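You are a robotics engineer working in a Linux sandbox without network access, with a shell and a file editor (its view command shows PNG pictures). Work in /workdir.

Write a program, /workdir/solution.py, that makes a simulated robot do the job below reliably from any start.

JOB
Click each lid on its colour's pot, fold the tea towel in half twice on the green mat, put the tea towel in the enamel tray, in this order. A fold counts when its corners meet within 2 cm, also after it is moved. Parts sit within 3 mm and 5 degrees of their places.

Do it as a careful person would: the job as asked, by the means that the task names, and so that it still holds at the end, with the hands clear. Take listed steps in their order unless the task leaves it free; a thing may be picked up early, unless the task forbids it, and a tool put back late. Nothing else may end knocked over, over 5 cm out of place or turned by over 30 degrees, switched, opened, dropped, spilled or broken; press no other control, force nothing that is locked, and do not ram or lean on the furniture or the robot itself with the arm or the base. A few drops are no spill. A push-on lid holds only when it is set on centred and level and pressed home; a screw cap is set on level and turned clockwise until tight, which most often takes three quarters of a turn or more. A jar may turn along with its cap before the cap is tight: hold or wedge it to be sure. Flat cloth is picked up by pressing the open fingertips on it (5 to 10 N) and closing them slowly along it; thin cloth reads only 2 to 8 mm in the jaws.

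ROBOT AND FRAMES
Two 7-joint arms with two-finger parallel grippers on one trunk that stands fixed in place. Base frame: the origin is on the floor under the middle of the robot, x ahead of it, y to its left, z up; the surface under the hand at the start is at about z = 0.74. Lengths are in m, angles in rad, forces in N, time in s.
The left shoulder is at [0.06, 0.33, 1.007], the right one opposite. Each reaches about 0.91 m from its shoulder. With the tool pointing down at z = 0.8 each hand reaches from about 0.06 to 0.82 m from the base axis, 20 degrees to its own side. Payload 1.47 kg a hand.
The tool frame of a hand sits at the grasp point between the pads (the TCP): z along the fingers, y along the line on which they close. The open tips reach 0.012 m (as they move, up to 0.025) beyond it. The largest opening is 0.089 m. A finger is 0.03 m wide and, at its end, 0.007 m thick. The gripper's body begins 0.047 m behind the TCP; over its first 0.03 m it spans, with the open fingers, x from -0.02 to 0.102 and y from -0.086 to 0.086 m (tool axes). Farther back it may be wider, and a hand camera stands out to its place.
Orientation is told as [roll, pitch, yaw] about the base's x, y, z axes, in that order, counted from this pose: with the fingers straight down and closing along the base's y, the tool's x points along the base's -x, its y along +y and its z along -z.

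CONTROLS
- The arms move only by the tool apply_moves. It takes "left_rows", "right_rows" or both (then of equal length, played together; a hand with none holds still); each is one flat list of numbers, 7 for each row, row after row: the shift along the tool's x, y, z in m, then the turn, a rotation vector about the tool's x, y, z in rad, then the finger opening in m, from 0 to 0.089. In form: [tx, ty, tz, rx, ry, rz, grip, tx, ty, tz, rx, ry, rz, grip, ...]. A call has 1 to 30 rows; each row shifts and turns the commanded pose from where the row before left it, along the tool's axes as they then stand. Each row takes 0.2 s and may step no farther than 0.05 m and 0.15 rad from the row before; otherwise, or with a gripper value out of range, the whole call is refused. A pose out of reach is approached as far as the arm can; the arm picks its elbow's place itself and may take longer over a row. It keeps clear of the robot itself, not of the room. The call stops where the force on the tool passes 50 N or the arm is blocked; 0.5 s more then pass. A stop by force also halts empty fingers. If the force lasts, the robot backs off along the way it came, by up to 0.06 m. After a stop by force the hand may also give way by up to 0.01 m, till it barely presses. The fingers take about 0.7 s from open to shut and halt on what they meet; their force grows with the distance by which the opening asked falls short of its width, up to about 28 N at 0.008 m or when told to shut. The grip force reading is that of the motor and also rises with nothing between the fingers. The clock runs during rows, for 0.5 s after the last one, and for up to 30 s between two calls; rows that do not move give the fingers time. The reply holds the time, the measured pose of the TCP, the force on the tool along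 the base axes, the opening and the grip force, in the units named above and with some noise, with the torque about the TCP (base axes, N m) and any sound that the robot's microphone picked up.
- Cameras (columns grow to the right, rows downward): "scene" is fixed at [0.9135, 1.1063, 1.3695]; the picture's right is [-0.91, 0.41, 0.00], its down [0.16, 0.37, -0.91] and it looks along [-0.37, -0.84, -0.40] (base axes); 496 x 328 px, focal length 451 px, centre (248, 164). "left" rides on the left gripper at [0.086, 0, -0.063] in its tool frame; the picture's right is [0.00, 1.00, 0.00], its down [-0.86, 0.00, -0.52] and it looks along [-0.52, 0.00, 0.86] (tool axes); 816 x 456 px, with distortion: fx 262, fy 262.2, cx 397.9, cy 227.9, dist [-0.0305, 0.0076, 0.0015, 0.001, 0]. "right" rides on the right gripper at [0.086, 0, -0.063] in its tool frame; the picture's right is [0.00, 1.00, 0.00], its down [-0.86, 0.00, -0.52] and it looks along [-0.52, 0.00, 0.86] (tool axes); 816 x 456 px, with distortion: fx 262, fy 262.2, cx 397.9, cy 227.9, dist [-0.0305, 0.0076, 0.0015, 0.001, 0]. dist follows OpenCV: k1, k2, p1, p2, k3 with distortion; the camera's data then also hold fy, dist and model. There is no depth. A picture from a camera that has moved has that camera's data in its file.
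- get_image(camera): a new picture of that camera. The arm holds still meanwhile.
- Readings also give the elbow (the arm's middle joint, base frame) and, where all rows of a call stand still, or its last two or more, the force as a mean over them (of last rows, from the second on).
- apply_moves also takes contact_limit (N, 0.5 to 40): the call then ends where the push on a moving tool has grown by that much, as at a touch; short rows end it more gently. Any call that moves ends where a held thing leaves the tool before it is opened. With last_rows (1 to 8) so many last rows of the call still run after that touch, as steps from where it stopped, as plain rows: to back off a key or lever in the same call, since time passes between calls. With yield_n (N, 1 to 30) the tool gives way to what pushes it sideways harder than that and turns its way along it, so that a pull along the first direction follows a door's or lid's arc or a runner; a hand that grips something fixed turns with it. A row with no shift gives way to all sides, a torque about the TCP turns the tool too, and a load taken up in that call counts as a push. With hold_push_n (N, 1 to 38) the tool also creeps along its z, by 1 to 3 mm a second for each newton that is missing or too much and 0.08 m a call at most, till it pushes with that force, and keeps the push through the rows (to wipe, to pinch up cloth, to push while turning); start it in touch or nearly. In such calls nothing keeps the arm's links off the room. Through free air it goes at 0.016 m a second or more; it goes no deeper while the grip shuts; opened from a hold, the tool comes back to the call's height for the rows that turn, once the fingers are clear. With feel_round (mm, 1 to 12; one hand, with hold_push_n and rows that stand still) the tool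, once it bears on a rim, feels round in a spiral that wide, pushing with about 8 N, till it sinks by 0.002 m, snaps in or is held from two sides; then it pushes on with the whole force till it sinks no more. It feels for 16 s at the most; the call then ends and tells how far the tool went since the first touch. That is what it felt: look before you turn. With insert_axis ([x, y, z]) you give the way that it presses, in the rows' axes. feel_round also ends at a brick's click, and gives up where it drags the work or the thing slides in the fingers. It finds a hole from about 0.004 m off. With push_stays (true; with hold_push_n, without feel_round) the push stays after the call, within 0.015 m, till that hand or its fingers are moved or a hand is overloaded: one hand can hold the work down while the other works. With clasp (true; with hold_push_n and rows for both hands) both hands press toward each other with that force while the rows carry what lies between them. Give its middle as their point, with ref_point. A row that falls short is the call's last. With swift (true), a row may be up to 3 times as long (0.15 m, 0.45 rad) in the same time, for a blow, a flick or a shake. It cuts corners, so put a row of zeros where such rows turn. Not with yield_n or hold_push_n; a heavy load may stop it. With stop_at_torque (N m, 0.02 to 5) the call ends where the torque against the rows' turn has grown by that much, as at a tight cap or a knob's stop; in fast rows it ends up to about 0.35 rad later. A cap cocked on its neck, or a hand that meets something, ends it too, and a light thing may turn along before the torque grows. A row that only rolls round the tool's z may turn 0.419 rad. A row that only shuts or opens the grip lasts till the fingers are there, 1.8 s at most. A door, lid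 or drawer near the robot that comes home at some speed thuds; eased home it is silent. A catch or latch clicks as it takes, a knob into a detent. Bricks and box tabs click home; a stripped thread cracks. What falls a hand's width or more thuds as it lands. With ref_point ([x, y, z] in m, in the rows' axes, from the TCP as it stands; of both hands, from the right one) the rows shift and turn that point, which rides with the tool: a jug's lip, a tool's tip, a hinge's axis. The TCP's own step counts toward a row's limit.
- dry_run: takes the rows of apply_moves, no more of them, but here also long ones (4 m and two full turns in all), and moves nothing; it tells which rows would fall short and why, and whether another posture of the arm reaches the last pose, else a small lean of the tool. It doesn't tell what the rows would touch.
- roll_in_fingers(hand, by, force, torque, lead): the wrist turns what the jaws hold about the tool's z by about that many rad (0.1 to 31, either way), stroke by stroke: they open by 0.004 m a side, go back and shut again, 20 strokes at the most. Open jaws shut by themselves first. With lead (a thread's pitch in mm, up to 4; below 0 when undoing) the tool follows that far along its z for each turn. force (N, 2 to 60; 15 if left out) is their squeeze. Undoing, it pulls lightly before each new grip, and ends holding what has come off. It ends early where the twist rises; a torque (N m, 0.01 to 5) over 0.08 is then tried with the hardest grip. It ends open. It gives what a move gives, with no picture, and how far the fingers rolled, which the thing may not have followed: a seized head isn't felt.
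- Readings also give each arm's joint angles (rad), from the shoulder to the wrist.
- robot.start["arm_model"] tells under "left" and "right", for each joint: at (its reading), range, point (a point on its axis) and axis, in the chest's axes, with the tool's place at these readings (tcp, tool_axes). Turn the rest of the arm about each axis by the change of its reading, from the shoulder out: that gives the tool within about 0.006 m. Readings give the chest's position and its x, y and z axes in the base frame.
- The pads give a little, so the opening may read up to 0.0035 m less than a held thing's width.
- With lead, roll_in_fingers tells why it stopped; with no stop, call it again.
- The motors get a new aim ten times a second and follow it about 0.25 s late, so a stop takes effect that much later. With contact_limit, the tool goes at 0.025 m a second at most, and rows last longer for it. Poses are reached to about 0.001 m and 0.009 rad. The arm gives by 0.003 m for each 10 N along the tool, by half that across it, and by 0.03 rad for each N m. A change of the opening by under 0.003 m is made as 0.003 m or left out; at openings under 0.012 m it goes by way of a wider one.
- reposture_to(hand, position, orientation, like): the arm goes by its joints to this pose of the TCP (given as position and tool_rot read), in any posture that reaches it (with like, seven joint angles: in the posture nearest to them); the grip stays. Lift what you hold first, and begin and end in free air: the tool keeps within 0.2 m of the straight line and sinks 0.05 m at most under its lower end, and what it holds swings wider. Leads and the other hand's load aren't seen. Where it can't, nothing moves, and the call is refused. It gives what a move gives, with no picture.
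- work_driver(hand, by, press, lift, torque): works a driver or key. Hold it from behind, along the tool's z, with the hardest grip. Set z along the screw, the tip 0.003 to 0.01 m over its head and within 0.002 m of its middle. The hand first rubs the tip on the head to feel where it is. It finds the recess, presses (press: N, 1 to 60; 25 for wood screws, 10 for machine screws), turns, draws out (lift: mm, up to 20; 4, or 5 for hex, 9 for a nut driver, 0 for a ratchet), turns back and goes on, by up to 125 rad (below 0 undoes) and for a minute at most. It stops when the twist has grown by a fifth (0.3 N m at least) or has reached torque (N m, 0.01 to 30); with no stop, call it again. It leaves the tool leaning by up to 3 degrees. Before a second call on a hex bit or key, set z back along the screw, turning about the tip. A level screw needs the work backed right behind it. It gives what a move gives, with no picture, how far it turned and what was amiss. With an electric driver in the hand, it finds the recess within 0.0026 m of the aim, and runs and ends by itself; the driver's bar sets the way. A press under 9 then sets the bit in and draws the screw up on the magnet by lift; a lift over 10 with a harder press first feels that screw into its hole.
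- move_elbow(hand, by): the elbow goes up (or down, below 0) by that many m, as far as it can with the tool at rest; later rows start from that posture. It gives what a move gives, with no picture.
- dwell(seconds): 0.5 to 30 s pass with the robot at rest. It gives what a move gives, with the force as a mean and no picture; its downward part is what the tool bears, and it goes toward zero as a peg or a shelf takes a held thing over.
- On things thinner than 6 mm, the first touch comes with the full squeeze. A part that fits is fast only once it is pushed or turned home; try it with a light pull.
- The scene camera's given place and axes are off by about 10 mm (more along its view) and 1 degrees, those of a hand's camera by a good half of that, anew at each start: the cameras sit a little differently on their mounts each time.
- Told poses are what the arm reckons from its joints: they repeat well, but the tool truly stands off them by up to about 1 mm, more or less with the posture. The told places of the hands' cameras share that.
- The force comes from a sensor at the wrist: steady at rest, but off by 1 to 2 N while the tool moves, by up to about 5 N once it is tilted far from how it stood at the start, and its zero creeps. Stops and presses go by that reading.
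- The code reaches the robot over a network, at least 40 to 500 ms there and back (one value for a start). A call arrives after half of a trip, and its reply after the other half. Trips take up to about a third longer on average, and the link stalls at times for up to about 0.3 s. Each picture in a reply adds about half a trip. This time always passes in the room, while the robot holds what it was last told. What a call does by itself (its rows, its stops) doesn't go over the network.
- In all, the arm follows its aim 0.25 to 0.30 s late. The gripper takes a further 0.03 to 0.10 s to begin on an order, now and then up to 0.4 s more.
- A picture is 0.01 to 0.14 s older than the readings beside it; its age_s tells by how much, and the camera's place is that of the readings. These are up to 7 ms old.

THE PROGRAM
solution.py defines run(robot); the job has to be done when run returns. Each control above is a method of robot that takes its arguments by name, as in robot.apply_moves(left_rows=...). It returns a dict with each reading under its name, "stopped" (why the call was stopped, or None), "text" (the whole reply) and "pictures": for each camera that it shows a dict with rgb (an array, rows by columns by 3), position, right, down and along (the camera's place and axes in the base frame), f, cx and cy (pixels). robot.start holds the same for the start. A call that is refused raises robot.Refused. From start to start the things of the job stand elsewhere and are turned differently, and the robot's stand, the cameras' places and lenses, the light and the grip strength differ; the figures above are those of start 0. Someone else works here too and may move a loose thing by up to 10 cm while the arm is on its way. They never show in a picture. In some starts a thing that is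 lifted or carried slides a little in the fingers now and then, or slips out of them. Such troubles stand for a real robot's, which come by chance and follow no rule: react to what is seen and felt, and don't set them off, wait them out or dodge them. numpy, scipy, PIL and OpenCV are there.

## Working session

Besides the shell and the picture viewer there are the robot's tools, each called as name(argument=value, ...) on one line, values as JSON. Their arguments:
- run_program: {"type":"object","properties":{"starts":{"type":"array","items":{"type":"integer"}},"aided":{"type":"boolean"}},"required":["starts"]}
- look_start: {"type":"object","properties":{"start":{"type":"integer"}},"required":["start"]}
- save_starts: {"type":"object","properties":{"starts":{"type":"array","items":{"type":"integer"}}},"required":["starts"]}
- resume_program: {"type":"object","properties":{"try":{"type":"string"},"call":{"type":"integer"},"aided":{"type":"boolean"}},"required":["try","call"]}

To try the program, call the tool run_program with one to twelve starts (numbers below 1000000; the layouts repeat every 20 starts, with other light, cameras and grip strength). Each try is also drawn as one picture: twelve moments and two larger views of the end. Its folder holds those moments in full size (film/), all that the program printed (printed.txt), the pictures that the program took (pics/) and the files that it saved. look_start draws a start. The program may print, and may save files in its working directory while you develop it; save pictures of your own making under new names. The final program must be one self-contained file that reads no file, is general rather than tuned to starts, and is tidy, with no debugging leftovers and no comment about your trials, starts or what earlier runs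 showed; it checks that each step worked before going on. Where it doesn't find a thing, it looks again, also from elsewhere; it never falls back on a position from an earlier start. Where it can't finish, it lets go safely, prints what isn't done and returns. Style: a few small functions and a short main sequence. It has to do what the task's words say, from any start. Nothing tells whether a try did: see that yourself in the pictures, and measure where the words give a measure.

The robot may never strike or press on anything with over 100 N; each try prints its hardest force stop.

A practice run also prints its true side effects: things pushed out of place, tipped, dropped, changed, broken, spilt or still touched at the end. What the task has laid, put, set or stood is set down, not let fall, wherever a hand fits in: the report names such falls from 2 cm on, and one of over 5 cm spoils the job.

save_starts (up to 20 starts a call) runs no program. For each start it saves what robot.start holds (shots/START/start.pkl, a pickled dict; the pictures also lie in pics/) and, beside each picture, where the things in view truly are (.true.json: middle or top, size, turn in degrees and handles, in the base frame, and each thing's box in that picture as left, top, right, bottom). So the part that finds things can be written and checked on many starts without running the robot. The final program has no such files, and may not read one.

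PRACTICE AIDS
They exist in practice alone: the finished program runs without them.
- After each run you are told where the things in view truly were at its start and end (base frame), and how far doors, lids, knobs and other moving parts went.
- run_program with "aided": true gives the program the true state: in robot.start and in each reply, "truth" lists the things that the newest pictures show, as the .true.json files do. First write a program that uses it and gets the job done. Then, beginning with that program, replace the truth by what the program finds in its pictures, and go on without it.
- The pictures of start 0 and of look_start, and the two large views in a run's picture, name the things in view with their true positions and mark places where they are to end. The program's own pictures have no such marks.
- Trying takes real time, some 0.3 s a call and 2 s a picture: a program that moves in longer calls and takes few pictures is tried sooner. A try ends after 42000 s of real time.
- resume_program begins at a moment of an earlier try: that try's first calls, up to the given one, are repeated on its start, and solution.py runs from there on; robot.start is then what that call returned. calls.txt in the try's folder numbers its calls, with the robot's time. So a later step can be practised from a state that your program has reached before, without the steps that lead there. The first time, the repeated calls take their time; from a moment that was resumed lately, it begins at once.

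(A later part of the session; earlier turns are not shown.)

```bash
cd /workdir; cat src/6_*.py src/7_*.py src/8_*.py
```

```text
# ---------------------------------------------------------------- handling the towel

def work_spot(rig):
    """Where the middle of the towel's near edge is laid: on the mat and in reach of both hands."""
    return max(rig.mat[0] - MAT_HALF[0] + 0.02, 0.37), rig.mat[1] + 0.02


def look_at_mat(rig, spot=None):
    """Lifts both hands clear and looks at the whole mat, or closely at a spot; gives the towel's outline and the view."""
    xy, height = ([max(rig.mat[0] - 0.05, 0.46), rig.mat[1]], 0.5) if spot is None else (spot - [0.02, 0], 0.3)
    aims = {'left': at('left', rig.mat + [-0.1, 0.5], 1.02, PI), 'right': camera_over(xy, height, -PI)}
    rig.go({hand: [rig.nudged(hand, z=max(0, 0.9 - rig.pose(hand)[2])), aims[hand]] for hand in HANDS},
           grip=OPEN, swift=True)
    view = rig.view('right')
    return towel_outline(view, rig.mat, MAT_HALF + 0.1, TABLE + 0.003, rig.mat), view


def squeeze(rig, hands, opening, force):
    """Presses the open fingertips on the cloth and closes them slowly."""
    gaps = [opening, *np.arange(opening, 0.0135, -0.005), *[0] * 7]
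    rig.grip.update(dict.fromkeys(hands, 0))
    rows = [[0.0002 * (-1) ** k, 0, 0, 0, 0, 0, gap] for k, gap in enumerate(gaps)]
    rig.play(dict.fromkeys(hands, rows), hold_push_n=force)


def stroke(rig, outward, openings):
    """Presses the fingertips on the cloth and takes the jaws through these openings: one finger
    stays, the one on the side {hand: outward} strokes the cloth. Then lifts the hands."""
    gaps = [max(rig.grip[min(outward)], 0.009)] * 3
    for opening in openings:
        gaps += [*np.linspace(gaps[-1], opening, int(abs(opening - gaps[-1]) / 0.0055) + 2)[1:], opening]
    rows, gaps = {}, np.array(gaps)
    for hand, way in outward.items():
        pose = rig.pose(hand)
        path = np.c_[np.outer(gaps / 2, way), -0.0115 * (gaps / 0.085) ** 3] @ tool_axes(pose[3], pose[4:])
        path[1::2, 0] += 0.0002
        rows[hand] = np.c_[np.diff(path, axis=0), np.zeros((len(gaps) - 1, 3)), np.where(gaps < 0.01, 0, gaps)[1:]]
    rig.grip.update(dict.fromkeys(outward, openings[-1]))
    rig.play(rows, hold_push_n=6)
    rig.go({hand: [rig.pose(hand) + [0, 0, 0.04, 0, 0, 0]] for hand in outward})


def come_down(rig, poses, opening):
    rig.go({hand: [at(hand, pose, pose[2] + 0.06, pose[3])] for hand, pose in poses.items()}, grip=opening, swift=True)
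    rig.go({hand: [pose] for hand, pose in poses.items()}, step=0.016)


def pinch(rig, spots, opening=0.045, force=7):
    """Pinches up the cloth at {hand: (xy, yaw)}; tells whether every hand got some."""
    come_down(rig, {hand: touching(hand, xy, TABLE + 0.03, yaw) for hand, (xy, yaw) in spots.items()}, opening)
    squeeze(rig, spots, opening, force)
    return rig.holds(*spots)


def stroke_outward(rig, spots, openings, tilt=0.0):
    """Strokes the cloth from {hand: (xy, inward)}; the jaws come down at the first of the openings."""
    poses = {}
    for hand, (xy, inward) in spots.items():
        poses[hand] = touching(hand, xy, TABLE + 0.029, yaw_closing_along(hand, heading(inward), xy), -0.035 * inward)
        poses[hand][4:] -= tilt * inward
    come_down(rig, poses, openings[0])
    stroke(rig, {hand: -inward for hand, (_, inward) in spots.items()}, openings[1:])


def smooth(rig, corners):
    """Pulls the creases out of corners {hand: (tip, inward)}, and bends down those that stand up
    again; tells whether they lie flat."""
    for inset, openings, tilt in ((0.028, (0.045, 0.085), 0), (0.04, (0.014, 0.085), 0.035)):
        stroke_outward(rig, {hand: (tip + inset * inward, inward) for hand, (tip, inward) in corners.items()}, openings, tilt)
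    for inset in (0.043, 0.041, 0.044, 0.042, None):
        seen = {hand: corner_close_up(rig.view(hand), *corner) for hand, corner in corners.items()}
        corners = {hand: (place, corners[hand][1]) for hand, (place, lift) in seen.items() if lift > 0.005}
        if not corners or not inset:
            return all(lift < 0.009 for _, lift in seen.values())
        stroke_outward(rig, {hand: (place + inset * inward, inward) for hand, (place, inward) in corners.items()},
                       (0.014, 0.044, 0.023, 0.085))


def pinch_tips(rig, found, turn):
    """Pinches {hand: tip}, a little deeper after a miss; the wrists keep room for a later turn."""
    for inset in (0.024, 0.033):
        pinch(rig, {hand: (pinch_point(tip, inset), yaw_closing_along(hand, heading(tip.inward), tip.place, turn))
                    for hand, tip in found.items() if not rig.holds(hand)})
        if rig.holds(*found):
            return True
    return False


def let_go(rig, hands, onward=(0, 0)):
    rig.fingers(hands, [0.015, 0.028])
    rig.go({hand: [rig.nudged(hand, *onward, 0.03)] for hand in hands}, step=0.015)


def put_down(rig):
    """Lowers whatever cloth is still held on to the mat and opens the hands."""
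    for hand in HANDS:
        pose = rig.pose(hand)
        if rig.holds(hand) and pose[2] > TABLE + 0.06:
            spot = [work_spot(rig)[0] + 0.1, rig.mat[1] + 0.12 * SIDE[hand]]
            rig.go({hand: [at(hand, spot, pose[2], pose[3]), at(hand, spot, TABLE + 0.045, pose[3])]})
    shut = [hand for hand in HANDS if rig.grip[hand] == 0]
    if shut:
        let_go(rig, shut)


def drag_out(rig, tip):
    """Lifts the towel by one tip, so that it falls open, and trails it along the mat."""
    turn = (PI / 2 - heading(tip.inward) + PI / 2) % PI - PI / 2
    if pinch_tips(rig, {'right': tip}, turn):
        x, y, yaw = work_spot(rig)[0] + 0.1, rig.mat[1], rig.pose('right')[3]
        lift = [rig.nudged('right', z=0.02), at('right', (tip.place + rig.mat) / 2, 1.05, yaw),
                at('right', (x + 0.04, y + 0.23), 1.31, yaw + turn)]
        path = ((x + 0.04, y + 0.23), 1.27), ((x, y - 0.24), 0.8), ((x, y - 0.27), 0.775)
        if rig.go({'right': lift}):
            rig.go({'right': [at('right', spot, z, yaw + turn) for spot, z in path]})
    put_down(rig)


def lay_out(rig, depth, slack, way):
    """Lifts what both hands hold, draws it taut and lays it on the mat, moving along x that way (1 or -1)."""
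    left, right = rig.pose('left'), rig.pose('right')
    span, turn = norm(left[:2] - right[:2]) - 0.012, PI / 2 - heading(left - right)
    yaw = {'left': left[3] + turn, 'right': right[3] + turn}

    def poses(*path):
        return {hand: [at(hand, (x, middle + SIDE[hand] * span / 2), z, yaw[hand]) for x, z in path]
                for hand in HANDS}

    (near, middle), closer = work_spot(rig), 0.006 * unit(left - right)[:2]
    ways = poses((near + 0.05, TABLE + depth + 0.09))
    for hand in HANDS:
        ways[hand][:0] = [rig.nudged(hand, *(-SIDE[hand] * closer), height) for height in (0.015, 0.08)]
    if not rig.go(ways) or not rig.holds(*HANDS):
        return False
    rig.go({'right': [rig.nudged('right', y=-0.09)]}, step=0.005, contact_limit=2)
    span = rig.pose('left')[1] - rig.pose('right')[1] - slack
    if depth > SHORT / 2:     # held by a diagonal, the towel hangs less deep
        depth -= np.interp(span, (0.425, 0.465), (0, 0.08))
    farthest = 0.06 + np.sqrt(0.85 ** 2 - (middle - 0.13) ** 2)
    start, end = (near - 0.11, near + depth) if way > 0 else (min(near + depth + 0.135, farthest), near + 0.025)
    top = TABLE + depth + 0.035
    path = (start, top + 0.04), (start + 0.01 * way, top), (end - 0.04 * way, TABLE + 0.055), (end, TABLE + 0.034)
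    if not rig.holds(*HANDS) or not rig.go(poses(*path)) or not rig.holds(*HANDS):
        return False
    if way > 0 or depth < SHORT / 2:
        let_go(rig, HANDS, (0.025 * way, 0))
    else:
        closing = {hand: across(towards(yaw[hand])) for hand in HANDS}
        stroke(rig, {hand: line * np.sign(line @ [-1, SIDE[hand]]) for hand, line in closing.items()}, [0.055])
    rig.free_edge = -way
    return True


def free_edge(rig, sheet):
    return sheet.near if rig.free_edge < 0 else sheet.far


def lies_flat(rig, outline):
    sheet = as_sheet(outline)
    return (abs(sheet.length - LONG) < 0.015 and sheet.along[1] > 0.9 and sheet.widths.min() > SHORT - 0.035
            and fit_line(free_edge(rig, sheet))[2] < 0.005)


def smoothed(rig, outline):
    """Smooths the corners of the spread towel; gives its outline once they all lie flat and square, else None."""
    due = sheet_corners(outline)
    for _ in range(2):
        for edge in sorted({edge for _, edge in due}):
            if not smooth(rig, {hand: due[hand, edge][:2] for hand in HANDS if (hand, edge) in due}):
                return None
        outline, _ = look_at_mat(rig)
        if not len(outline) or not lies_flat(rig, outline):
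            return None
        due = {key: corner for key, corner in sheet_corners(outline).items() if corner[2] > 0.009}
        if not due:
            return outline
    return None


def fetch(rig):
    """Brings a towel that lies in or beside the tray back to the mat."""
    view = look_down(rig, rig.mat + [0, 0.45], 0.36, PI)
    outline = towel_outline(view, view.place[:2], np.array([0.3, 0.3]), TRAY_FLOOR, rig.mat)
    if not len(outline):
        raise Unfinished('the towel is not in sight')
    xy = outline.mean(0)
    rig.go({'left': [at('left', xy, 0.85, PI)]}, grip=0.06)
    touch_down(rig, xy, TABLE + 0.015, 3)
    squeeze(rig, ['left'], 0.06, 7)
    rig.go({'left': [at('left', xy, 1.1, PI)], 'right': [parked('right')]})
    put_down(rig)


def spread(rig, tangled):
    """Spreads the towel on the mat and gives its outline; a tangled one is first shaken out."""
    pair, turn_over, in_vain = None, False, 3 * tangled
    for _ in range(30):
        outline, view = look_at_mat(rig)
        found = [tip for tip in tips(outline, view) if (abs(pinch_point(tip) - rig.mat) < MAT_HALF + [0.01, -0.005]).all()]
        if not found:
            fetch(rig)
            continue
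        if lies_flat(rig, outline) and not turn_over:
            outline, turn_over = smoothed(rig, outline), True
            if outline is not None:
                return outline
            continue
        in_vain = 0 if area(outline) > 0.095 else in_vain + 1
        pair = None if in_vain > 3 or pair and area(outline) < 0.05 else best_pair(outline, found)
        if pair:
            neat = not in_vain and lies_beyond(outline, pair) and not turn_over
            if pinch_tips(rig, pair, PI / 2 - heading(pair['left'].place - pair['right'].place)):
                lay_out(rig, SHORT - 0.03, 0.01, -1 if neat else 1)
            put_down(rig)
        else:
            drag_out(rig, max(found, key=lambda tip: tip.clean + 2 * norm(tip.place - outline.mean(0))
                              - 20 * max(norm(from_shoulder('right', pinch_point(tip))) - 0.71, 0)))
            in_vain = 0
        turn_over = False
    raise Unfinished('the towel could not be spread out')


# ---------------------------------------------------------------- folding the towel and laying it in the tray

OVERHANG = 0.024    # how far the towel is slid over the table's edge, to be taken by its faces
SLANT = 0.75        # the lean with which one finger gets under it there
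HOLD = 0.062        # how far from the corners the left hand holds the ends of the folded towel


def look_for_edge(rig):
    for x in (-0.12, 0):
        rig.go({'right': [camera_over(rig.mat + [x, -MAT_HALF[1] - 0.03], 0.25, -PI)]}, swift=True)
        rig.edge = find_edge(rig.view('right'), rig.mat)
        if rig.edge is not None:
            return
    raise Unfinished("the table's edge is not in sight")


def look_for_tray(rig):
    """The tray, and the view that shows it."""
    for shift in ((0, 0.49), (0.06, 0.56), (-0.05, 0.42)):
        view = look_down(rig, rig.mat + shift, 0.34, PI)
        tray = find_tray(view)
        if tray:
            return tray, view
    raise Unfinished('the tray is not in sight')


def fold_first(rig, outline):
    """Lifts the spread towel by the ends of its long middle line and lays it down doubled; gives its box."""
    sheet = as_sheet(outline)
    middle = free_edge(rig, sheet) + rig.free_edge * across(sheet.along) * SHORT / 2
    turn = PI / 2 - heading(sheet.along)
    spots = {}
    for hand, end in zip(HANDS, (middle[-3:], middle[:3])):
        outward = SIDE[hand] * sheet.along
        xy = exit_point(outline, end.mean(0), outward) - 0.022 * outward
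        spots[hand] = xy, yaw_closing_along(hand, heading(across(outward)), xy, turn)
    if not pinch(rig, spots) or not lay_out(rig, SHORT / 2 - 0.01, 0.005, -1):
        raise Unfinished('the towel left the fingers in the first fold')
    strip = folded(look_at_mat(rig, np.add(work_spot(rig), [0.02 + SHORT / 4, 0]))[0], LONG, 0.012)
    if not strip:
        raise Unfinished('the edges of the first fold do not meet')
    return strip


def slide(rig, start, end, turn):
    """Presses the right fingertips on the cloth, and moves and turns it with them."""
    first, last = [touching('right', xy, TABLE + 0.022, yaw - 1.5 * PI) for xy, yaw in ((start, -turn), (end, 0))]
    come_down(rig, {'right': first}, 0.085)
    path = np.linspace(first, last, int(max(norm(end - start) / 0.012, abs(turn) / 0.1, 3)) + 2)
    rig.play({'right': [[0.0002 * (-1) ** k, 0, 0, 0, 0, 0, 0.085] for k in range(6)]}, hold_push_n=5)
    rig.play({'right': [row(a, b, 0.085) for a, b in zip(path, path[1:])]}, hold_push_n=5)


def slide_to_edge(rig, box, x, along, lever):
    """Slides the folded towel, pressing it that far along from its middle, until it overhangs the
    table's edge at x, turned this way; gives its box there."""
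    def depth(of):
        return abs(along @ LEFTWARD) * of.length + abs(across(along) @ LEFTWARD) * of.width

    aim = np.array([x, rig.edge - OVERHANG + depth(box) / 2])
    for _ in range(4):
        turn = heading(along @ frame(box.along))
        if abs(box.middle[1] - aim[1]) < 0.005 and abs(turn) < 0.045:
            return box
        slide(rig, box.middle + lever * box.along, aim + lever * along, turn)
        outline, _ = look_at_mat(rig, aim)
        seen = fit_box(outline) if len(outline) else None
        if not seen or abs(seen.length - box.length) + abs(seen.width - box.width) > 0.035:
            break
        drooping = depth(box) - depth(seen)
        box = box._replace(middle=seen.middle - drooping / 2 * LEFTWARD, along=seen.along * np.sign(seen.along @ along))
    raise Unfinished("the towel could not be slid to the table's edge")


def shut_along(rig, hand, pose_for, opening):
    """Shuts the jaws slowly while the hand follows pose_for(gap); tells whether they got the cloth."""
    gaps = [*np.linspace(opening, 0.013, 8)[1:], 0, 0, 0, 0, 0]
    poses = [rig.pose(hand), *(pose_for(max(gap, 0.005)) for gap in gaps)]
    rig.grip[hand] = 0
    rig.play({hand: [row(a, b, gap) for a, b, gap in zip(poses, poses[1:], gaps)]})
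    return rig.holds(hand)


def take_overhang(rig, x, yaw):
    """Brings one finger up under the cloth that overhangs the table's edge and shuts the jaws on it."""
    def lower_tip(y, z, gap=0.075):
        point = np.array([x, rig.edge + y, TABLE + z]) + gap / 2 * np.array([0, np.cos(SLANT), np.sin(SLANT)])
        return fingertips(point, yaw, SLANT * LEFTWARD, gap)

    for low in (-0.028, -0.036):
        rig.go({'right': [lower_tip(-0.05, 0.07)]}, grip=0.075, swift=True)
        rig.go({'right': [lower_tip(-0.04, low), lower_tip(-0.006, low)]}, step=0.03)
        rig.go({'right': [lower_tip(-0.005, 0.003)]}, step=0.012)
        if shut_along(rig, 'right', lambda gap: lower_tip(-0.004, 0.005, gap), 0.075):
            return
        rig.go({'right': [lower_tip(-0.05, 0.04, 0.015)]}, grip=0.015)
    raise Unfinished("the towel could not be taken at the table's edge")


def turn_over_end(rig, strip, start):
    """Carries the end that is held at this point over like a page, and lays it on the other end."""
    travel = strip.along * (2 * (strip.middle - start) @ strip.along - 0.005)
    twist = 2 * heading(strip.along) - PI

    def pose(share, height, lean):
        turn = twist * min(share, 1)
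        return fingertips(np.r_[start + share * travel, TABLE + height], turn - PI, lean * towards(PI / 2 + turn))

    arc = (0.04, 0.051, 0.7), (0.25, 0.13, 0.3), (0.5, 0.15, -0.1), (0.75, 0.11, -0.5), (0.93, 0.06, -0.7)
    if not (rig.go({'right': [pose(*stop) for stop in arc]}, step=0.028)
            and rig.go({'right': [pose(1, 0.015, -0.7)]}, step=0.015) and rig.holds('right')):
        raise Unfinished('the towel left the fingers in the second fold')
    rig.fingers(['right'], [0.014])
    rig.go({'right': [pose(1.08, 0.02, -0.7), pose(1.15, 0.06, -0.7)]}, step=0.012)


def fold_second(rig, strip):
    """Folds the doubled towel end on end; gives its box, with 'along' toward the ends."""
    strip = slide_to_edge(rig, strip, max(rig.mat[0] - 0.14, 0.42), LEFTWARD, -0.13)
    start = np.array([strip.middle[0] - strip.along[0] * strip.length / 2 + 0.005, rig.edge - 0.004])
    take_overhang(rig, start[0], -PI)
    turn_over_end(rig, strip, start)
    outline, view = look_at_mat(rig, end_of(strip) - LONG / 4 * strip.along)
    packet = folded(outline, LONG / 2, 0.018)
    if not packet or abs((top_layer_end(view, packet, TABLE + 0.01) - end_of(strip)) @ strip.along) > 0.015:
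        raise Unfinished('the ends of the second fold do not meet')
    return packet


def hand_over(rig, x, outward):
    """Lifts the folded towel by the corners held at the table's edge, and passes it to the left hand,
    in which it will hang straight when that leans outward by so much."""
    corners = np.array([max(0.45, rig.mat[0] - 0.15), min(-0.02, rig.mat[1] + 0.2), TABLE + 0.31])
    tilt = 0.85
    ends, side = np.array([0, np.sin(tilt), -np.cos(tilt)]), np.array([0, -np.cos(tilt), -np.sin(tilt)])

    def right(depth):
        return fingertips(corners + 0.025 * side + depth * ends, -1.5 * PI, tilt * LEFTWARD)

    def left(depth, gap=0.06):
        return fingertips(corners + HOLD * ends + depth * side, PI / 2, (tilt - outward - PI / 2) * LEFTWARD, gap)

    lift = [fingertips(np.array([x + dx, rig.edge + y, TABLE + z]), -turn * PI, SLANT * LEFTWARD)
            for dx, y, z, turn in ((0, 0.01, 0.05, 2), (-0.04, 0.07, 0.2, 1.8), (-0.06, 0.14, 0.28, 1.5))]
    if rig.go({'right': [*lift, right(0.024)]}, step=0.042) and rig.holds('right'):
        rig.go({'left': [left(-0.1)]}, grip=0.06, swift=True)
        for depth in (0.024, 0.04):
            rig.go({'left': [left(-0.025), left(depth)]}, grip=0.06, step=0.025)
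            if shut_along(rig, 'left', lambda gap: left(depth, gap), 0.06):
                rig.fingers(['right'], [0.02])
                rig.go({'right': [right(-0.036)]}, step=0.02)
                rig.go({'right': [parked('right')]}, swift=True)
                return
    raise Unfinished('the towel could not be passed to the left hand')


def lower_into(rig, tray, outward):
    """Lets the towel that hangs in the left hand touch the tray's floor, and lays it down from there."""
    def pose(along, height, lean):
        xy = tray.middle + frame(tray.along) @ [along, HOLD - SHORT / 4]
        yaw = heading(tray.along) + (PI + lean * outward) / 2
        return fingertips(np.r_[xy, TRAY_FLOOR + height], yaw, -frame(tray.along) @ [lean, outward])

    rig.go({'left': [pose(-0.125, 0.26, 0.2)]})
    tray = find_tray(rig.view('left')) or tray
    down = (-0.125, 0.26, 0.2), (-0.125, 0.21, 0.2), (-0.075, 0.155, 0.35), (0.035, 0.05, 0.6), (0.055, 0.03, 0.6)
    if not (rig.holds('left') and rig.go({'left': [pose(*stop) for stop in down]}, step=0.028)):
        raise Unfinished('the towel left the fingers on its way to the tray')
    rig.go({'left': [pose(0.08, 0.017, 0.6)]}, step=0.005, contact_limit=6)
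    rig.fingers(['left'], [0.016])
    rig.go({'left': [pose(0.108, 0.026, 0.55), pose(0.12, 0.06, 0.3)]}, step=0.012)


def lay_in_tray(rig, packet):
    """Takes the folded towel by its corners, lays it in the tray and makes sure that it lies there folded."""
    packet = slide_to_edge(rig, packet, max(rig.mat[0] - 0.18, 0.35), np.array([1.0, 0]), 0)
    tray, _ = look_for_tray(rig)
    x = (end_of(packet) - across(packet.along) * packet.width / 2)[0] - 0.025
    outward = norm(needed_lean('left', tray.middle + [0.016, -0.125], TRAY_FLOOR + 0.26))
    take_overhang(rig, x, -2 * PI)
    hand_over(rig, x, outward)
    lower_into(rig, tray, outward)
    tray, view = look_for_tray(rig)
    outline = towel_outline(view, tray.middle, np.array([0.2, 0.24]), TRAY_FLOOR + 0.006, rig.mat)
    packet = folded(outline, LONG / 2, 0.025)
    if not packet or (abs((outline - tray.middle) @ frame(tray.along)) > np.divide(TRAY_SIZE, 2)).any():
        raise Unfinished('the towel does not lie folded within the tray')


def fold_and_stow(rig):
    """Folds the towel twice and lays it in the tray; after a mishap it starts again from spreading it."""
    look_for_edge(rig)
    for attempt in range(5):
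        outline = spread(rig, tangled=attempt > 0)
        try:
            lay_in_tray(rig, fold_second(rig, fold_first(rig, outline)))
            return
        except Unfinished as mishap:
            last_mishap = mishap
        put_down(rig)
    raise last_mishap


# ---------------------------------------------------------------- the job

def run(robot):
    rig = Rig(robot)
    to_do = ['click the lids on their pots', 'fold the tea towel twice and put it in the tray']
    try:
        survey(rig)
        for step in (click_lids, fold_and_stow):
            step(rig)
            del to_do[0]
    except (Unfinished, robot.Refused) as trouble:
        put_down(rig)
        rig.go({hand: [rig.nudged(hand, z=max(0, 0.9 - rig.pose(hand)[2]))] for hand in HANDS})
        print(f'Not done: {"; ".join(to_do)} ({trouble}).')
```

```bash
cd /workdir; cat dev/wrap.py dev/nl.sh dev/full.sh dev/mk.sh dev/nolid.py dev/boot.py dev/xc.py /tmp/h.py dev/cx.py dev/cv.py
```

```text
# ======== development wrapper
import pickle as _pickle, time as _time
_LOG = open('log.txt', 'w'); LIDLOG = [False]
def log(*a): print(*a, file=_LOG, flush=True)
def _short(v):
    if isinstance(v, np.ndarray): return str(v.round(4).tolist()) if v.size < 13 else '<%s>' % (v.shape,)
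    if isinstance(v, (float, np.floating)): return '%.4f' % v
    if isinstance(v, dict): return '{' + ', '.join('%s: %s' % (k, _short(x)) for k, x in v.items()) + '}'
    if isinstance(v, (list, tuple)): return '(' + ', '.join(map(_short, v[:8])) + ')'
    if isinstance(v, (Rig, View)): return type(v).__name__
    return str(v)
def _towel(r):
    T = [x for x in r.get('truth') or [] if x['name'] == 'tea towel']
    if not T: return ''
    C = np.array(T[0]['own_corners'])
    return 'D%s Z%s C%s' % ([int(1e3 * norm(C[i] - C[j])) for i, j in ((0, 3), (1, 2), (0, 1), (2, 3), (0, 2), (1, 3))], [int(round(1e3 * (z - 0.74))) for z in C[:, 2]], str(np.round(1e3 * C).astype(int).tolist()).replace(' ', ''))
class _Proxy:
    def __init__(s, robot): s._r = robot; s.start = robot.start; s.Refused = robot.Refused; s.n = 0; s.k = 0; s.rig = None
    def __getattr__(s, name):
        f = getattr(s._r, name)
        if name == 'dry_run': return f
        def call(**kw):
            t = _time.time(); r = f(**kw); s.k += 1
            if name == 'get_image':
                s.n += 1; _pickle.dump(r, open('shot%03d_%s.pkl' % (s.n, kw['camera']), 'wb'))
                T = [x for x in r.get('truth') or [] if x['name'] == 'tea towel']; extra = ''
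                if T:
                    C = np.array(T[0]['own_corners'])
                    extra = '%s open %.2f d %s' % (C.tolist(), T[0]['lies_open'], [int(1e3 * norm(C[i] - C[j])) for i, j in ((0, 3), (1, 2), (0, 1), (2, 3), (0, 2), (1, 3))])
                if LIDLOG[0]: extra = ' '.join('%s t%d' % (x['centre'], x['tilt']) for x in sorted(r.get('truth') or [], key=lambda x: x.get('centre', [0, 0])[1]) if x['name'] in ('pot lid', 'finger paint set'))
                log('  #%d shot%03d_%s' % (s.k, s.n, kw['camera']), extra)
            else:
                hs = [h for h in HANDS if h + '_rows' in kw or kw.get('hand') == h]
                log('  #%d t=%.1f real %.0f' % (s.k, r['time_s'], _time.time() - t), *['%s %s %s F%s gap %.4f %s' % (h[0], r[h + '_position'], np.round(r[h + '_tool_rot'], 2).tolist(), r[h + '_wrist_force'], r[h + '_finger_gap'], r[h + '_gripper_force']) for h in hs],
                    {k: v for k, v in kw.items() if 'rows' not in k and k != 'swift'} or '', r['stopped'] or '', *[l for l in r['text'].split('\n') if 'heard' in l or 'short' in l or 'felt' in l or 'feel' in l], '' if LIDLOG[0] else _towel(r))
            return r
        return call
def _trace(name):
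    f = globals()[name]
    def g(*a, **kw):
        log('>', name, ', '.join(_short(x) for x in a if not isinstance(x, (Rig, View))))
        if name == 'click_lids': LIDLOG[0] = True
        try: r = f(*a, **kw)
        except Unfinished as e: log('! MISHAP', name, e); raise
        finally:
            if name == 'click_lids': LIDLOG[0] = False
        log('<', name, _short(r))
        if name == 'true_up': log('mount', a[0].mount['left'].round(4))
        if name == 'calibrate': log('cast', a[0].cast); log('mat', np.r_[a[0].mount['left'], a[0].mount['right'], a[0].mat].round(4))
        return r
    globals()[name] = g
for _n in TRACE: _trace(_n)
_run = run
def run(robot):
    try: _run(_Proxy(robot))
    except Unfinished as e: log('UNFINISHED', e)
    except Exception:
        import traceback; log(traceback.format_exc()); raise
#!/bin/bash
# no-lid build: nl.sh ROUNDS ATTEMPTS [extra...]
cd /workdir; r=$1; a=$2; shift; shift; cat dev/nolid.py "$@" > /tmp/extra.py; dev/full.sh /tmp/extra.py
sed -i "s/for _ in range(30):/for _ in range($r):/; s/for attempt in range(5):/for attempt in range($a):/" solution.py
#!/bin/bash
cd /workdir; cat src/8_main.py $1 > /tmp/x.py
dev/mk.sh /tmp/x.py "calibrate click_lids look_for_set fit_lid pick_lid seat_lid press_lid look_for_edge spread fetch lay_out drag_out smooth corner_close_up smoothed pinch_tips best_pair fold_first fold_second slide_to_edge folded top_layer_end take_overhang turn_over_end hand_over find_tray lower_into lay_in_tray $2"
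#!/bin/bash
# usage: mk.sh main.py "traced names"
cd /workdir; { cat src/[0-7]_*.py; cat $1; echo "TRACE = '$2'.split()"; cat dev/wrap.py; } > solution.py; python3 -m pyflakes solution.py 2>/dev/null; python3 -c "import ast;ast.parse(open('/workdir/solution.py').read())"
import os as _os2
START = int(_os2.getcwd().split('start')[-1])
def click_lids(rig): pass
import re as _re, os as _os
def boot(robot, rundir):
    L = open('/workdir/runs/%s/log.txt' % rundir).read(); x = np.array(_re.findall(r'\nmat \[([^\]]*)\]', L)[-1].split(), float)
    rig = Rig(robot); rig.mount = {'left': x[:6], 'right': x[6:12]}; rig.mat = x[12:14]
    m = _re.findall(r"\ncast .*?\[(.*?)\].*?\[(.*?)\]", L)
    rig.cast = dict(zip(HANDS, [np.array(c.split(','), float) for c in m[-1]])) if m else {'left': np.array([0.04, -0.02]), 'right': np.array([0.0, 0.0])}
    for h in HANDS: rig.grip[h] = 0 if rig.gap(h) < 0.013 else rig.gap(h)
    return rig
def run(robot):
    rig = boot(robot, BASE); rig.edge = EDGE
    tray = TRAY; x = X0
    outward = norm(needed_lean('left', tray.middle + [0.016, -0.125], TRAY_FLOOR + 0.26))
    take_overhang(rig, x, -2 * PI)
    hand_over(rig, x, outward)
    rig.go({'right': [at('right', rig.mat + [0.05, 0.12], 1.0, -1.5 * PI, 0.3 * LEFTWARD)]}, swift=True)
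    go = rig.go
    def go2(ways, **kw):
        r = go(ways, **kw); rig.view('right'); return r
    rig.go = go2
    lower_into(rig, tray, outward)
    rig.go = go
    look_for_tray(rig)
EDGE=-0.5698; TRAY=Box(np.array([0.5972, 0.2711]), np.array([-0.0052, 1.0]), 0.2991, 0.2327); X0=0.4564
BASE='083_start183'
"""per call corner vectors for a resumed run: cx.py ORDER rundir"""
import sys,re,numpy as np
from cv import fmt
order=eval(sys.argv[1])
for d in sys.argv[2:]:
  print('==',d)
  for l in open(d+'/log.txt'):
    if l[:2] in('> ','< ','! ','T '): print(l[:110].rstrip())
    m=re.search(r' C(\[\[.*\]\])',l)
    if m:
        c=np.array(eval(m.group(1)),float)[order]; g=re.findall(r'([lr]) (\[\S+ \S+ \S+\]) \[[^\]]*\] F\[[^\]]*\] gap (\S+)',l)
        print('  ',*l.split()[:2],fmt(c[0]-[0,0,740]),*[fmt(v-c[0]) for v in c[1:]],'max %d'%max(np.linalg.norm(a-b) for a in c for b in c),*[' '.join(x) for x in g])
"""corner vectors by layer: NL FL FR NR (as they lay before fold 1), relative to their mean, at the stages"""
import sys,re,numpy as np
def stages(d):
    L=open(d+'/log.txt').read().split('\n'); idx=[i for i,l in enumerate(L) if l.startswith('> fold_first')]
    if not idx: return None
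    def C(l):
        m=re.search(r' C(\[\[.*\]\])',l)
        if m: return np.array(eval(m.group(1)),float)
        m=re.search(r'shot\d+_\w+ (\[\[.*\]\])',l)
        if m: return np.array(eval(m.group(1)))*1e3
    i0=idx[-1]; k=i0
    while C(L[k]) is None: k-=1
    c=C(L[k]); r=c-c.mean(0); order=[int(np.argmax(r[:,:2]@w)) for w in((-1,1),(1,1),(1,-1),(-1,-1))]
    out=[('flat',c[order])]; last=c
    for l in L[i0:]:
        if C(l) is not None: last=C(l)
        if l[:2] in('< ','! '):
            n=l.split()[1]
            if n in('fold_first','slide_to_edge','take_overhang','turn_over_end','fold_second','hand_over','lower_into','lay_in_tray'): out.append((n,last[order]))
            if n=='MISHAP': out.append(('MISHAP '+' '.join(l.split()[2:]),last[order]))
    return order,out
def fmt(v): return '('+','.join('%3d'%round(x) for x in v)+')'
if __name__=='__main__':
  for d in sys.argv[1:]:
    s=stages(d)
    if not s: print('==',d,'no fold'); continue
    print('==',d,s[0])
    for n,c in s[1]:
        if n=='flat': print('  flat z',(c[:,2]-740).round().astype(int), 'edges',[int(np.linalg.norm(c[i]-c[(i+1)%4])) for i in range(4)])
        elif np.ptp(c,axis=0).max()>150: print('  %-14s L F-N'%n,fmt(c[1]-c[0]),' R F-N',fmt(c[2]-c[3]),'z',(c[:,2]-740).round().astype(int))
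        else: print('  %-14s'%n,*[fmt(v-c[0]) for v in c[1:]],'z0 %d'%(c[0,2]-740),'max %d'%max(np.linalg.norm(a-b) for a in c for b in c))
```

```bash
cd /workdir; python3 dev/cv.py runs/076_* runs/077_* 2>/dev/null | grep -E "==|fold_second|hand_over|lower_into|lay_in|MISHAP"; sed -n '/^def hand_over/,/^def lay_in_tray/p' dev/src_076/7_folding.py; grep -n HOLD dev/src_07[67]/7_folding.py | head
```

```text
== runs/076_start140 no fold
== runs/076_start141 [3, 0, 1, 2]
  fold_second    (  7, -3, -3) (  6, -1,  8) (  2,  0,  7) z0 4 max 11
  hand_over      (  2, 10,  0) (  0,  1, 17) ( -1, -3, 13) z0 -11 max 19
  lower_into     ( 13,  5,  3) ( -4,-11, -4) ( -3, -9,  0) z0 287 max 24
  lay_in_tray    ( 12,  5, -3) ( -3, -7,  2) ( -1,  0,  3) z0 17 max 19
== runs/076_start142 [0, 3, 2, 1]
  fold_second    ( 19,-15,  0) (  6, -5, 18) (  2, -5, 12) z0 1 max 24
  hand_over      ( 11, 18,  1) (  5, -3, 23) (  6, -5, 16) z0 -12 max 31
  lower_into     ( 20,  5, -9) ( -3,-18, -5) ( -6, -8, -7) z0 291 max 32
  lay_in_tray    ( 20, -9, -1) ( -7,-14, 11) ( -6,-11,  5) z0 15 max 29
== runs/076_start143 [3, 0, 1, 2]
  fold_second    (  3,  2, -1) ( 11,  3, 18) (  4,  4, 11) z0 2 max 21
  hand_over      ( -2,  3, -1) ( -1,  5, 28) ( -3, -1, 18) z0 -8 max 29
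  lower_into     (  9,  3,  5) ( -1,-14,  3) (  0,-13,  4) z0 280 max 19
  lay_in_tray    (  9,  9,  0) ( -3, -5, 10) ( -1,  1,  9) z0 14 max 20
== runs/076_start145 [2, 1, 0, 3]
  fold_second    (  6,  0,  0) (  5, -5, 25) (  4, -9, 21) z0 1 max 25
  hand_over      (  1, 11, -4) (  5, -2, 29) (  9, -3, 26) z0 -9 max 35
  lower_into     ( 27,  3, -2) (  2,-22,-10) ( -2, -7, -4) z0 289 max 36
  lay_in_tray    ( 26, -5,  0) (-10,-16, 13) ( -5,-10, 13) z0 14 max 39
== runs/076_start146 no fold
== runs/076_start147 [2, 1, 0, 3]
  fold_second    (  4, -3, -1) (  4, -1,  8) (  3,  0,  2) z0 5 max 9
  hand_over      (  4,  5, -4) (  1,  1, 12) (  0,  1,  6) z0 -5 max 16
  lower_into     (  5, -2,  0) (-11,-16, -5) ( -3, -6, -1) z0 288 max 21
  lay_in_tray    (  9,  8, -1) ( -6, -8,  5) ( -1, -4,  1) z0 18 max 22
== runs/076_start148 [3, 0, 1, 2]
  fold_second    (  5,  0, -3) (  9, -3, 10) (  2,  2,  2) z0 4 max 13
  hand_over      ( -1, 10, -6) (  3,  5, 15) ( -2,  1,  4) z0 -6 max 21
  lower_into     ( 13, -1,  7) ( 11,-27, -2) (  0,-11,  3) z0 286 max 29
  lay_in_tray    ( 12,  6, -2) ( -1,-10, 12) ( -1, -2,  1) z0 16 max 24
== runs/076_start149 no fold
== runs/076_start151 [3, 0, 1, 2]
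  fold_second    (  4, -3, -2) ( 12, -9, 20) (  0, -4, 10) z0 3 max 25
  hand_over      (  3,  5,  0) (  9,  9, 24) (  3, -2, 10) z0 -5 max 27
  lower_into     (  9,  2,  0) (  4,-18,-10) ( -2,  0, -4) z0 292 max 22
  lay_in_tray    (  6,  0, -2) (  1,-21, 20) ( -3, -9, 10) z0 16 max 30
== runs/076_start154 [3, 0, 1, 2]
  fold_second    (  4,  6, -2) ( 15, -6, 24) (  4,  5, 14) z0 3 max 30
  hand_over      ( -7,  7, -2) (  5,  8, 34) ( -5, -2, 23) z0 -10 max 37
  lower_into     (  8,  4, 11) (  7,-24, -9) ( -5,-16, -2) z0 270 max 34
  lay_in_tray    (  9,  9, -1) (  1,-18, 16) ( -7, -3,  6) z0 15 max 32
== runs/076_start157 [3, 0, 1, 2]
  fold_second    (  5,  5, -3) (  9, -6,  7) (  3,  3,  6) z0 4 max 15
  hand_over      ( -5,  8, -3) (  6,  6, 12) ( -2,  0, 10) z0 -8 max 18
  lower_into     ( 12,  9,  9) (  3, -8, -6) (  2, -7,  2) z0 286 max 24
  lay_in_tray    ( 14, 14, -3) (  2,-13,  6) (  3,  0,  6) z0 17 max 30
== runs/077_start160 [3, 0, 1, 2]
  fold_second    (  3, -2,  7) ( -1, -3, 12) (  0, -5, 13) z0 1 max 13
  hand_over      ( -3, -7,  0) (-21, -1, -7) (-37,  6,-11) z0 302 max 39
  lower_into     ( -3, -1, -5) ( -4,  1, -7) ( -6, -1, -8) z0 22 max 10
  lay_in_tray    ( -3, -1, -5) ( -4,  1, -7) ( -6, -1, -8) z0 22 max 10
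== runs/077_start161 [3, 0, 1, 2]
  fold_second    (  3, -1,  7) (  0,-11, 10) ( -2, -4,  9) z0 1 max 14
  hand_over      ( -5, -8,  1) ( -7,-17, -7) ( -9,-15, -3) z0 296 max 19
  lower_into     ( -5, -1, -4) ( -7,-12, -8) ( -1,  9, -8) z0 22 max 21
  MISHAP lay_in_tray the towel does not lie folded within the tray ( -5, -1, -4) ( -7,-12, -8) ( -1,  9, -8) z0 22 max 21
== runs/077_start162 [0, 3, 2, 1]
  fold_second    (  4, -1,  1) (  3, -5,  3) (-19,-27, 20) z0 1 max 39
  hand_over      (  1, -7,  1) (  0,-12, -3) (-21,-14,-25) z0 299 max 35
  lower_into     ( -7, -1, -2) ( -7,  1, -4) (  6,-21, -6) z0 20 max 25
  lay_in_tray    ( -7, -1, -2) ( -7,  1, -4) (  6,-21, -6) z0 20 max 25
== runs/077_start163 [3, 0, 1, 2]
  fold_second    (  2,  1,  6) ( -1,-10, 10) ( -2, -4, 12) z0 1 max 14
  hand_over      ( -6, -7,  4) (-10,-15, -3) (-12,-14,  0) z0 293 max 18
  lower_into     ( -3,  2, -8) ( -4, -6,-11) (  1,  9,-11) z0 26 max 15
  lay_in_tray    ( -3,  2, -8) ( -4, -6,-11) (  1,  9,-11) z0 26 max 15
== runs/077_start165 [3, 0, 1, 2]
  fold_second    (  4, -1,  3) (  0,  0,  9) ( -1, -1, 11) z0 1 max 11
  hand_over      (-11, -9,  5) (-30, -4, -3) (-44, 12, -9) z0 291 max 46
  lower_into     ( -6,  4,-11) ( -8,  6,-15) ( -9,  7,-17) z0 31 max 20
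  lay_in_tray    ( -6,  4,-11) ( -8,  6,-15) ( -9,  7,-17) z0 31 max 20
== runs/077_start166 [0, 3, 2, 1]
  fold_second    (  2, -7,  1) (  1, -3,  9) ( -5, -9, 13) z0 3 max 16
  hand_over      (  3, -9, -4) ( -3,-12,  3) (-18,-20, -5) z0 300 max 27
  lower_into     ( -6, -3,  1) ( -8,  3, -5) ( -7, -2, -9) z0 23 max 11
  MISHAP lay_in_tray the towel does not lie folded within the tray ( -6, -3,  1) ( -8,  3, -5) ( -7, -2, -9) z0 23 max 11
== runs/077_start167 no fold
== runs/077_start169 [1, 2, 3, 0]
  fold_second    (  2,  7,  2) (-10,-17,  5) ( -3, -1, 27) z0 4 max 28
  hand_over      (  2, -5, 10) ( -1,-11,-17) ( -3,-16,  9) z0 289 max 27
  lower_into     ( -9, 10, -1) (  0,-13, -6) (-15, 21,-14) z0 28 max 38
  lay_in_tray    ( -9, 10, -1) (  0,-13, -6) (-15, 21,-14) z0 28 max 38
== runs/077_start171 [0, 3, 2, 1]
  fold_second    (  4, -1,  0) (  3, -2,  2) (-12,-22, 19) z0 1 max 32
  hand_over      (  4, -6,  0) (  2,-11,  1) (-17,-17,-17) z0 297 max 29
  lower_into     ( -8, -2,  2) (-12,  1, -2) (  5,-16, -8) z0 22 max 24
  lay_in_tray    ( -8, -2,  2) (-12,  1, -2) (  5,-16, -8) z0 22 max 24
== runs/077_start174 [0, 3, 2, 1]
  fold_second    (  1, -4,  1) ( -1, -5,  3) ( -1, -8,  6) z0 1 max 10
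  hand_over      (  2, -3, -2) (  2, -6, -3) ( -1,-12, -6) z0 301 max 13
  lower_into     ( -1, -2, -1) ( -1, -2, -3) (  0, -4, -6) z0 20 max 7
  MISHAP lay_in_tray the towel does not lie folded within the tray ( -1, -2, -1) ( -1, -2, -3) (  0, -4, -6) z0 20 max 7
== runs/077_start177 [0, 3, 2, 1]
  fold_second    (  1, -7,  1) (  0, -5,  8) ( -1, -9, 11) z0 1 max 14
  hand_over      (  1, -9, -4) ( -9,-11, -1) (-16,-17, -7) z0 297 max 24
  lower_into     ( -4, -5,  1) ( -7,  0, -6) ( -8, -3, -8) z0 22 max 11
  lay_in_tray    ( -4, -5,  1) ( -7,  0, -6) ( -8, -3, -8) z0 22 max 11
== runs/077_start178 [0, 3, 2, 1]
  fold_second    (  2, -4,  0) (  1, -1,  5) ( -5, -5, 10) z0 2 max 12
  hand_over      (  0, -7, -3) ( -4, -9,  0) (-13,-16, -6) z0 298 max 21
  lower_into     ( -4, -4,  0) ( -6,  0, -2) ( -7, -3, -8) z0 22 max 11
  lay_in_tray    ( -4, -4,  0) ( -6,  0, -2) ( -7, -3, -8) z0 22 max 11
def hand_over(rig, x):
    """Lifts the folded towel by the corners held at the table's edge, and passes it to the left hand."""
    corners = np.array([max(0.45, rig.mat[0] - 0.15), min(-0.02, rig.mat[1] + 0.2), TABLE + 0.31])
    tilt = 0.85
    ends, side = np.array([0, np.sin(tilt), -np.cos(tilt)]), np.array([0, -np.cos(tilt), -np.sin(tilt)])

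    def right(depth):
        return fingertips(corners + 0.025 * side + depth * ends, -1.5 * PI, tilt * LEFTWARD)

    def left(depth, gap=0.06):
        return fingertips(corners + HOLD * ends + depth * side, 1.5 * PI, (tilt - PI / 2) * LEFTWARD, gap)

    lift = [fingertips(np.array([x + dx, rig.edge + y, TABLE + z]), -turn * PI, SLANT * LEFTWARD)
            for dx, y, z, turn in ((0, 0.01, 0.05, 1), (0.04, 0.07, 0.2, 1.2), (0.06, 0.14, 0.28, 1.5))]
    if rig.go({'right': [*lift, right(0.024)]}, step=0.042) and rig.holds('right'):
        rig.go({'left': [left(-0.1)]}, grip=0.06, swift=True)
        for depth in (0.024, 0.04):
            rig.go({'left': [left(-0.025), left(depth)]}, grip=0.06, step=0.025)
            if shut_along(rig, 'left', lambda gap: left(depth, gap), 0.06):
                rig.fingers(['right'], [0.02])
                rig.go({'right': [right(-0.036)]}, step=0.02)
                rig.go({'right': [parked('right')]}, swift=True)
                return
    raise Unfinished('the towel could not be passed to the left hand')


def lower_into(rig, tray):
    """Lets the towel that hangs in the left hand touch the tray's floor, and lays it down from there."""
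    outward = needed_lean('left', tray.middle + 0.11 * tray.along, TRAY_FLOOR + 0.28)

    def pose(along, height, lean):
        xy = tray.middle + frame(tray.along) @ [along, SHORT / 4 - HOLD] - 0.06 * outward
        return fingertips(np.r_[xy, TRAY_FLOOR + height], heading(tray.along) + PI / 2, outward - lean * tray.along)

    rig.go({'left': [pose(-0.11, 0.26, 0)]})
    tray = find_tray(rig.view('left')) or tray
    down = (-0.11, 0.26, 0), (-0.11, 0.205, 0.1), (-0.06, 0.155, 0.3), (0.055, 0.05, 0.6)
    if not (rig.holds('left') and rig.go({'left': [pose(*stop) for stop in down]}, step=0.028)):
        raise Unfinished('the towel left the fingers on its way to the tray')
    rig.go({'left': [pose(0.08, 0.017, 0.6)]}, step=0.005, contact_limit=6)
    rig.fingers(['left'], [0.016])
    rig.go({'left': [pose(0.108, 0.026, 0.55), pose(0.12, 0.06, 0.3)]}, step=0.012)


def lay_in_tray(rig, packet):
dev/src_076/7_folding.py:5:HOLD = 0.052        # how far from the corners the left hand holds the ends of the folded towel
dev/src_076/7_folding.py:140:        return fingertips(corners + HOLD * ends + depth * side, 1.5 * PI, (tilt - PI / 2) * LEFTWARD, gap)
dev/src_076/7_folding.py:161:        xy = tray.middle + frame(tray.along) @ [along, SHORT / 4 - HOLD] - 0.06 * outward
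dev/src_077/7_folding.py:5:HOLD = 0.052        # how far from the corners the left hand holds the ends of the folded towel
dev/src_077/7_folding.py:140:        return fingertips(corners + HOLD * ends + depth * side, 1.5 * PI, (tilt - PI / 2) * LEFTWARD, gap)
dev/src_077/7_folding.py:161:        xy = tray.middle + frame(tray.along) @ [along, SHORT / 4 - HOLD] - 0.06 * outward
```

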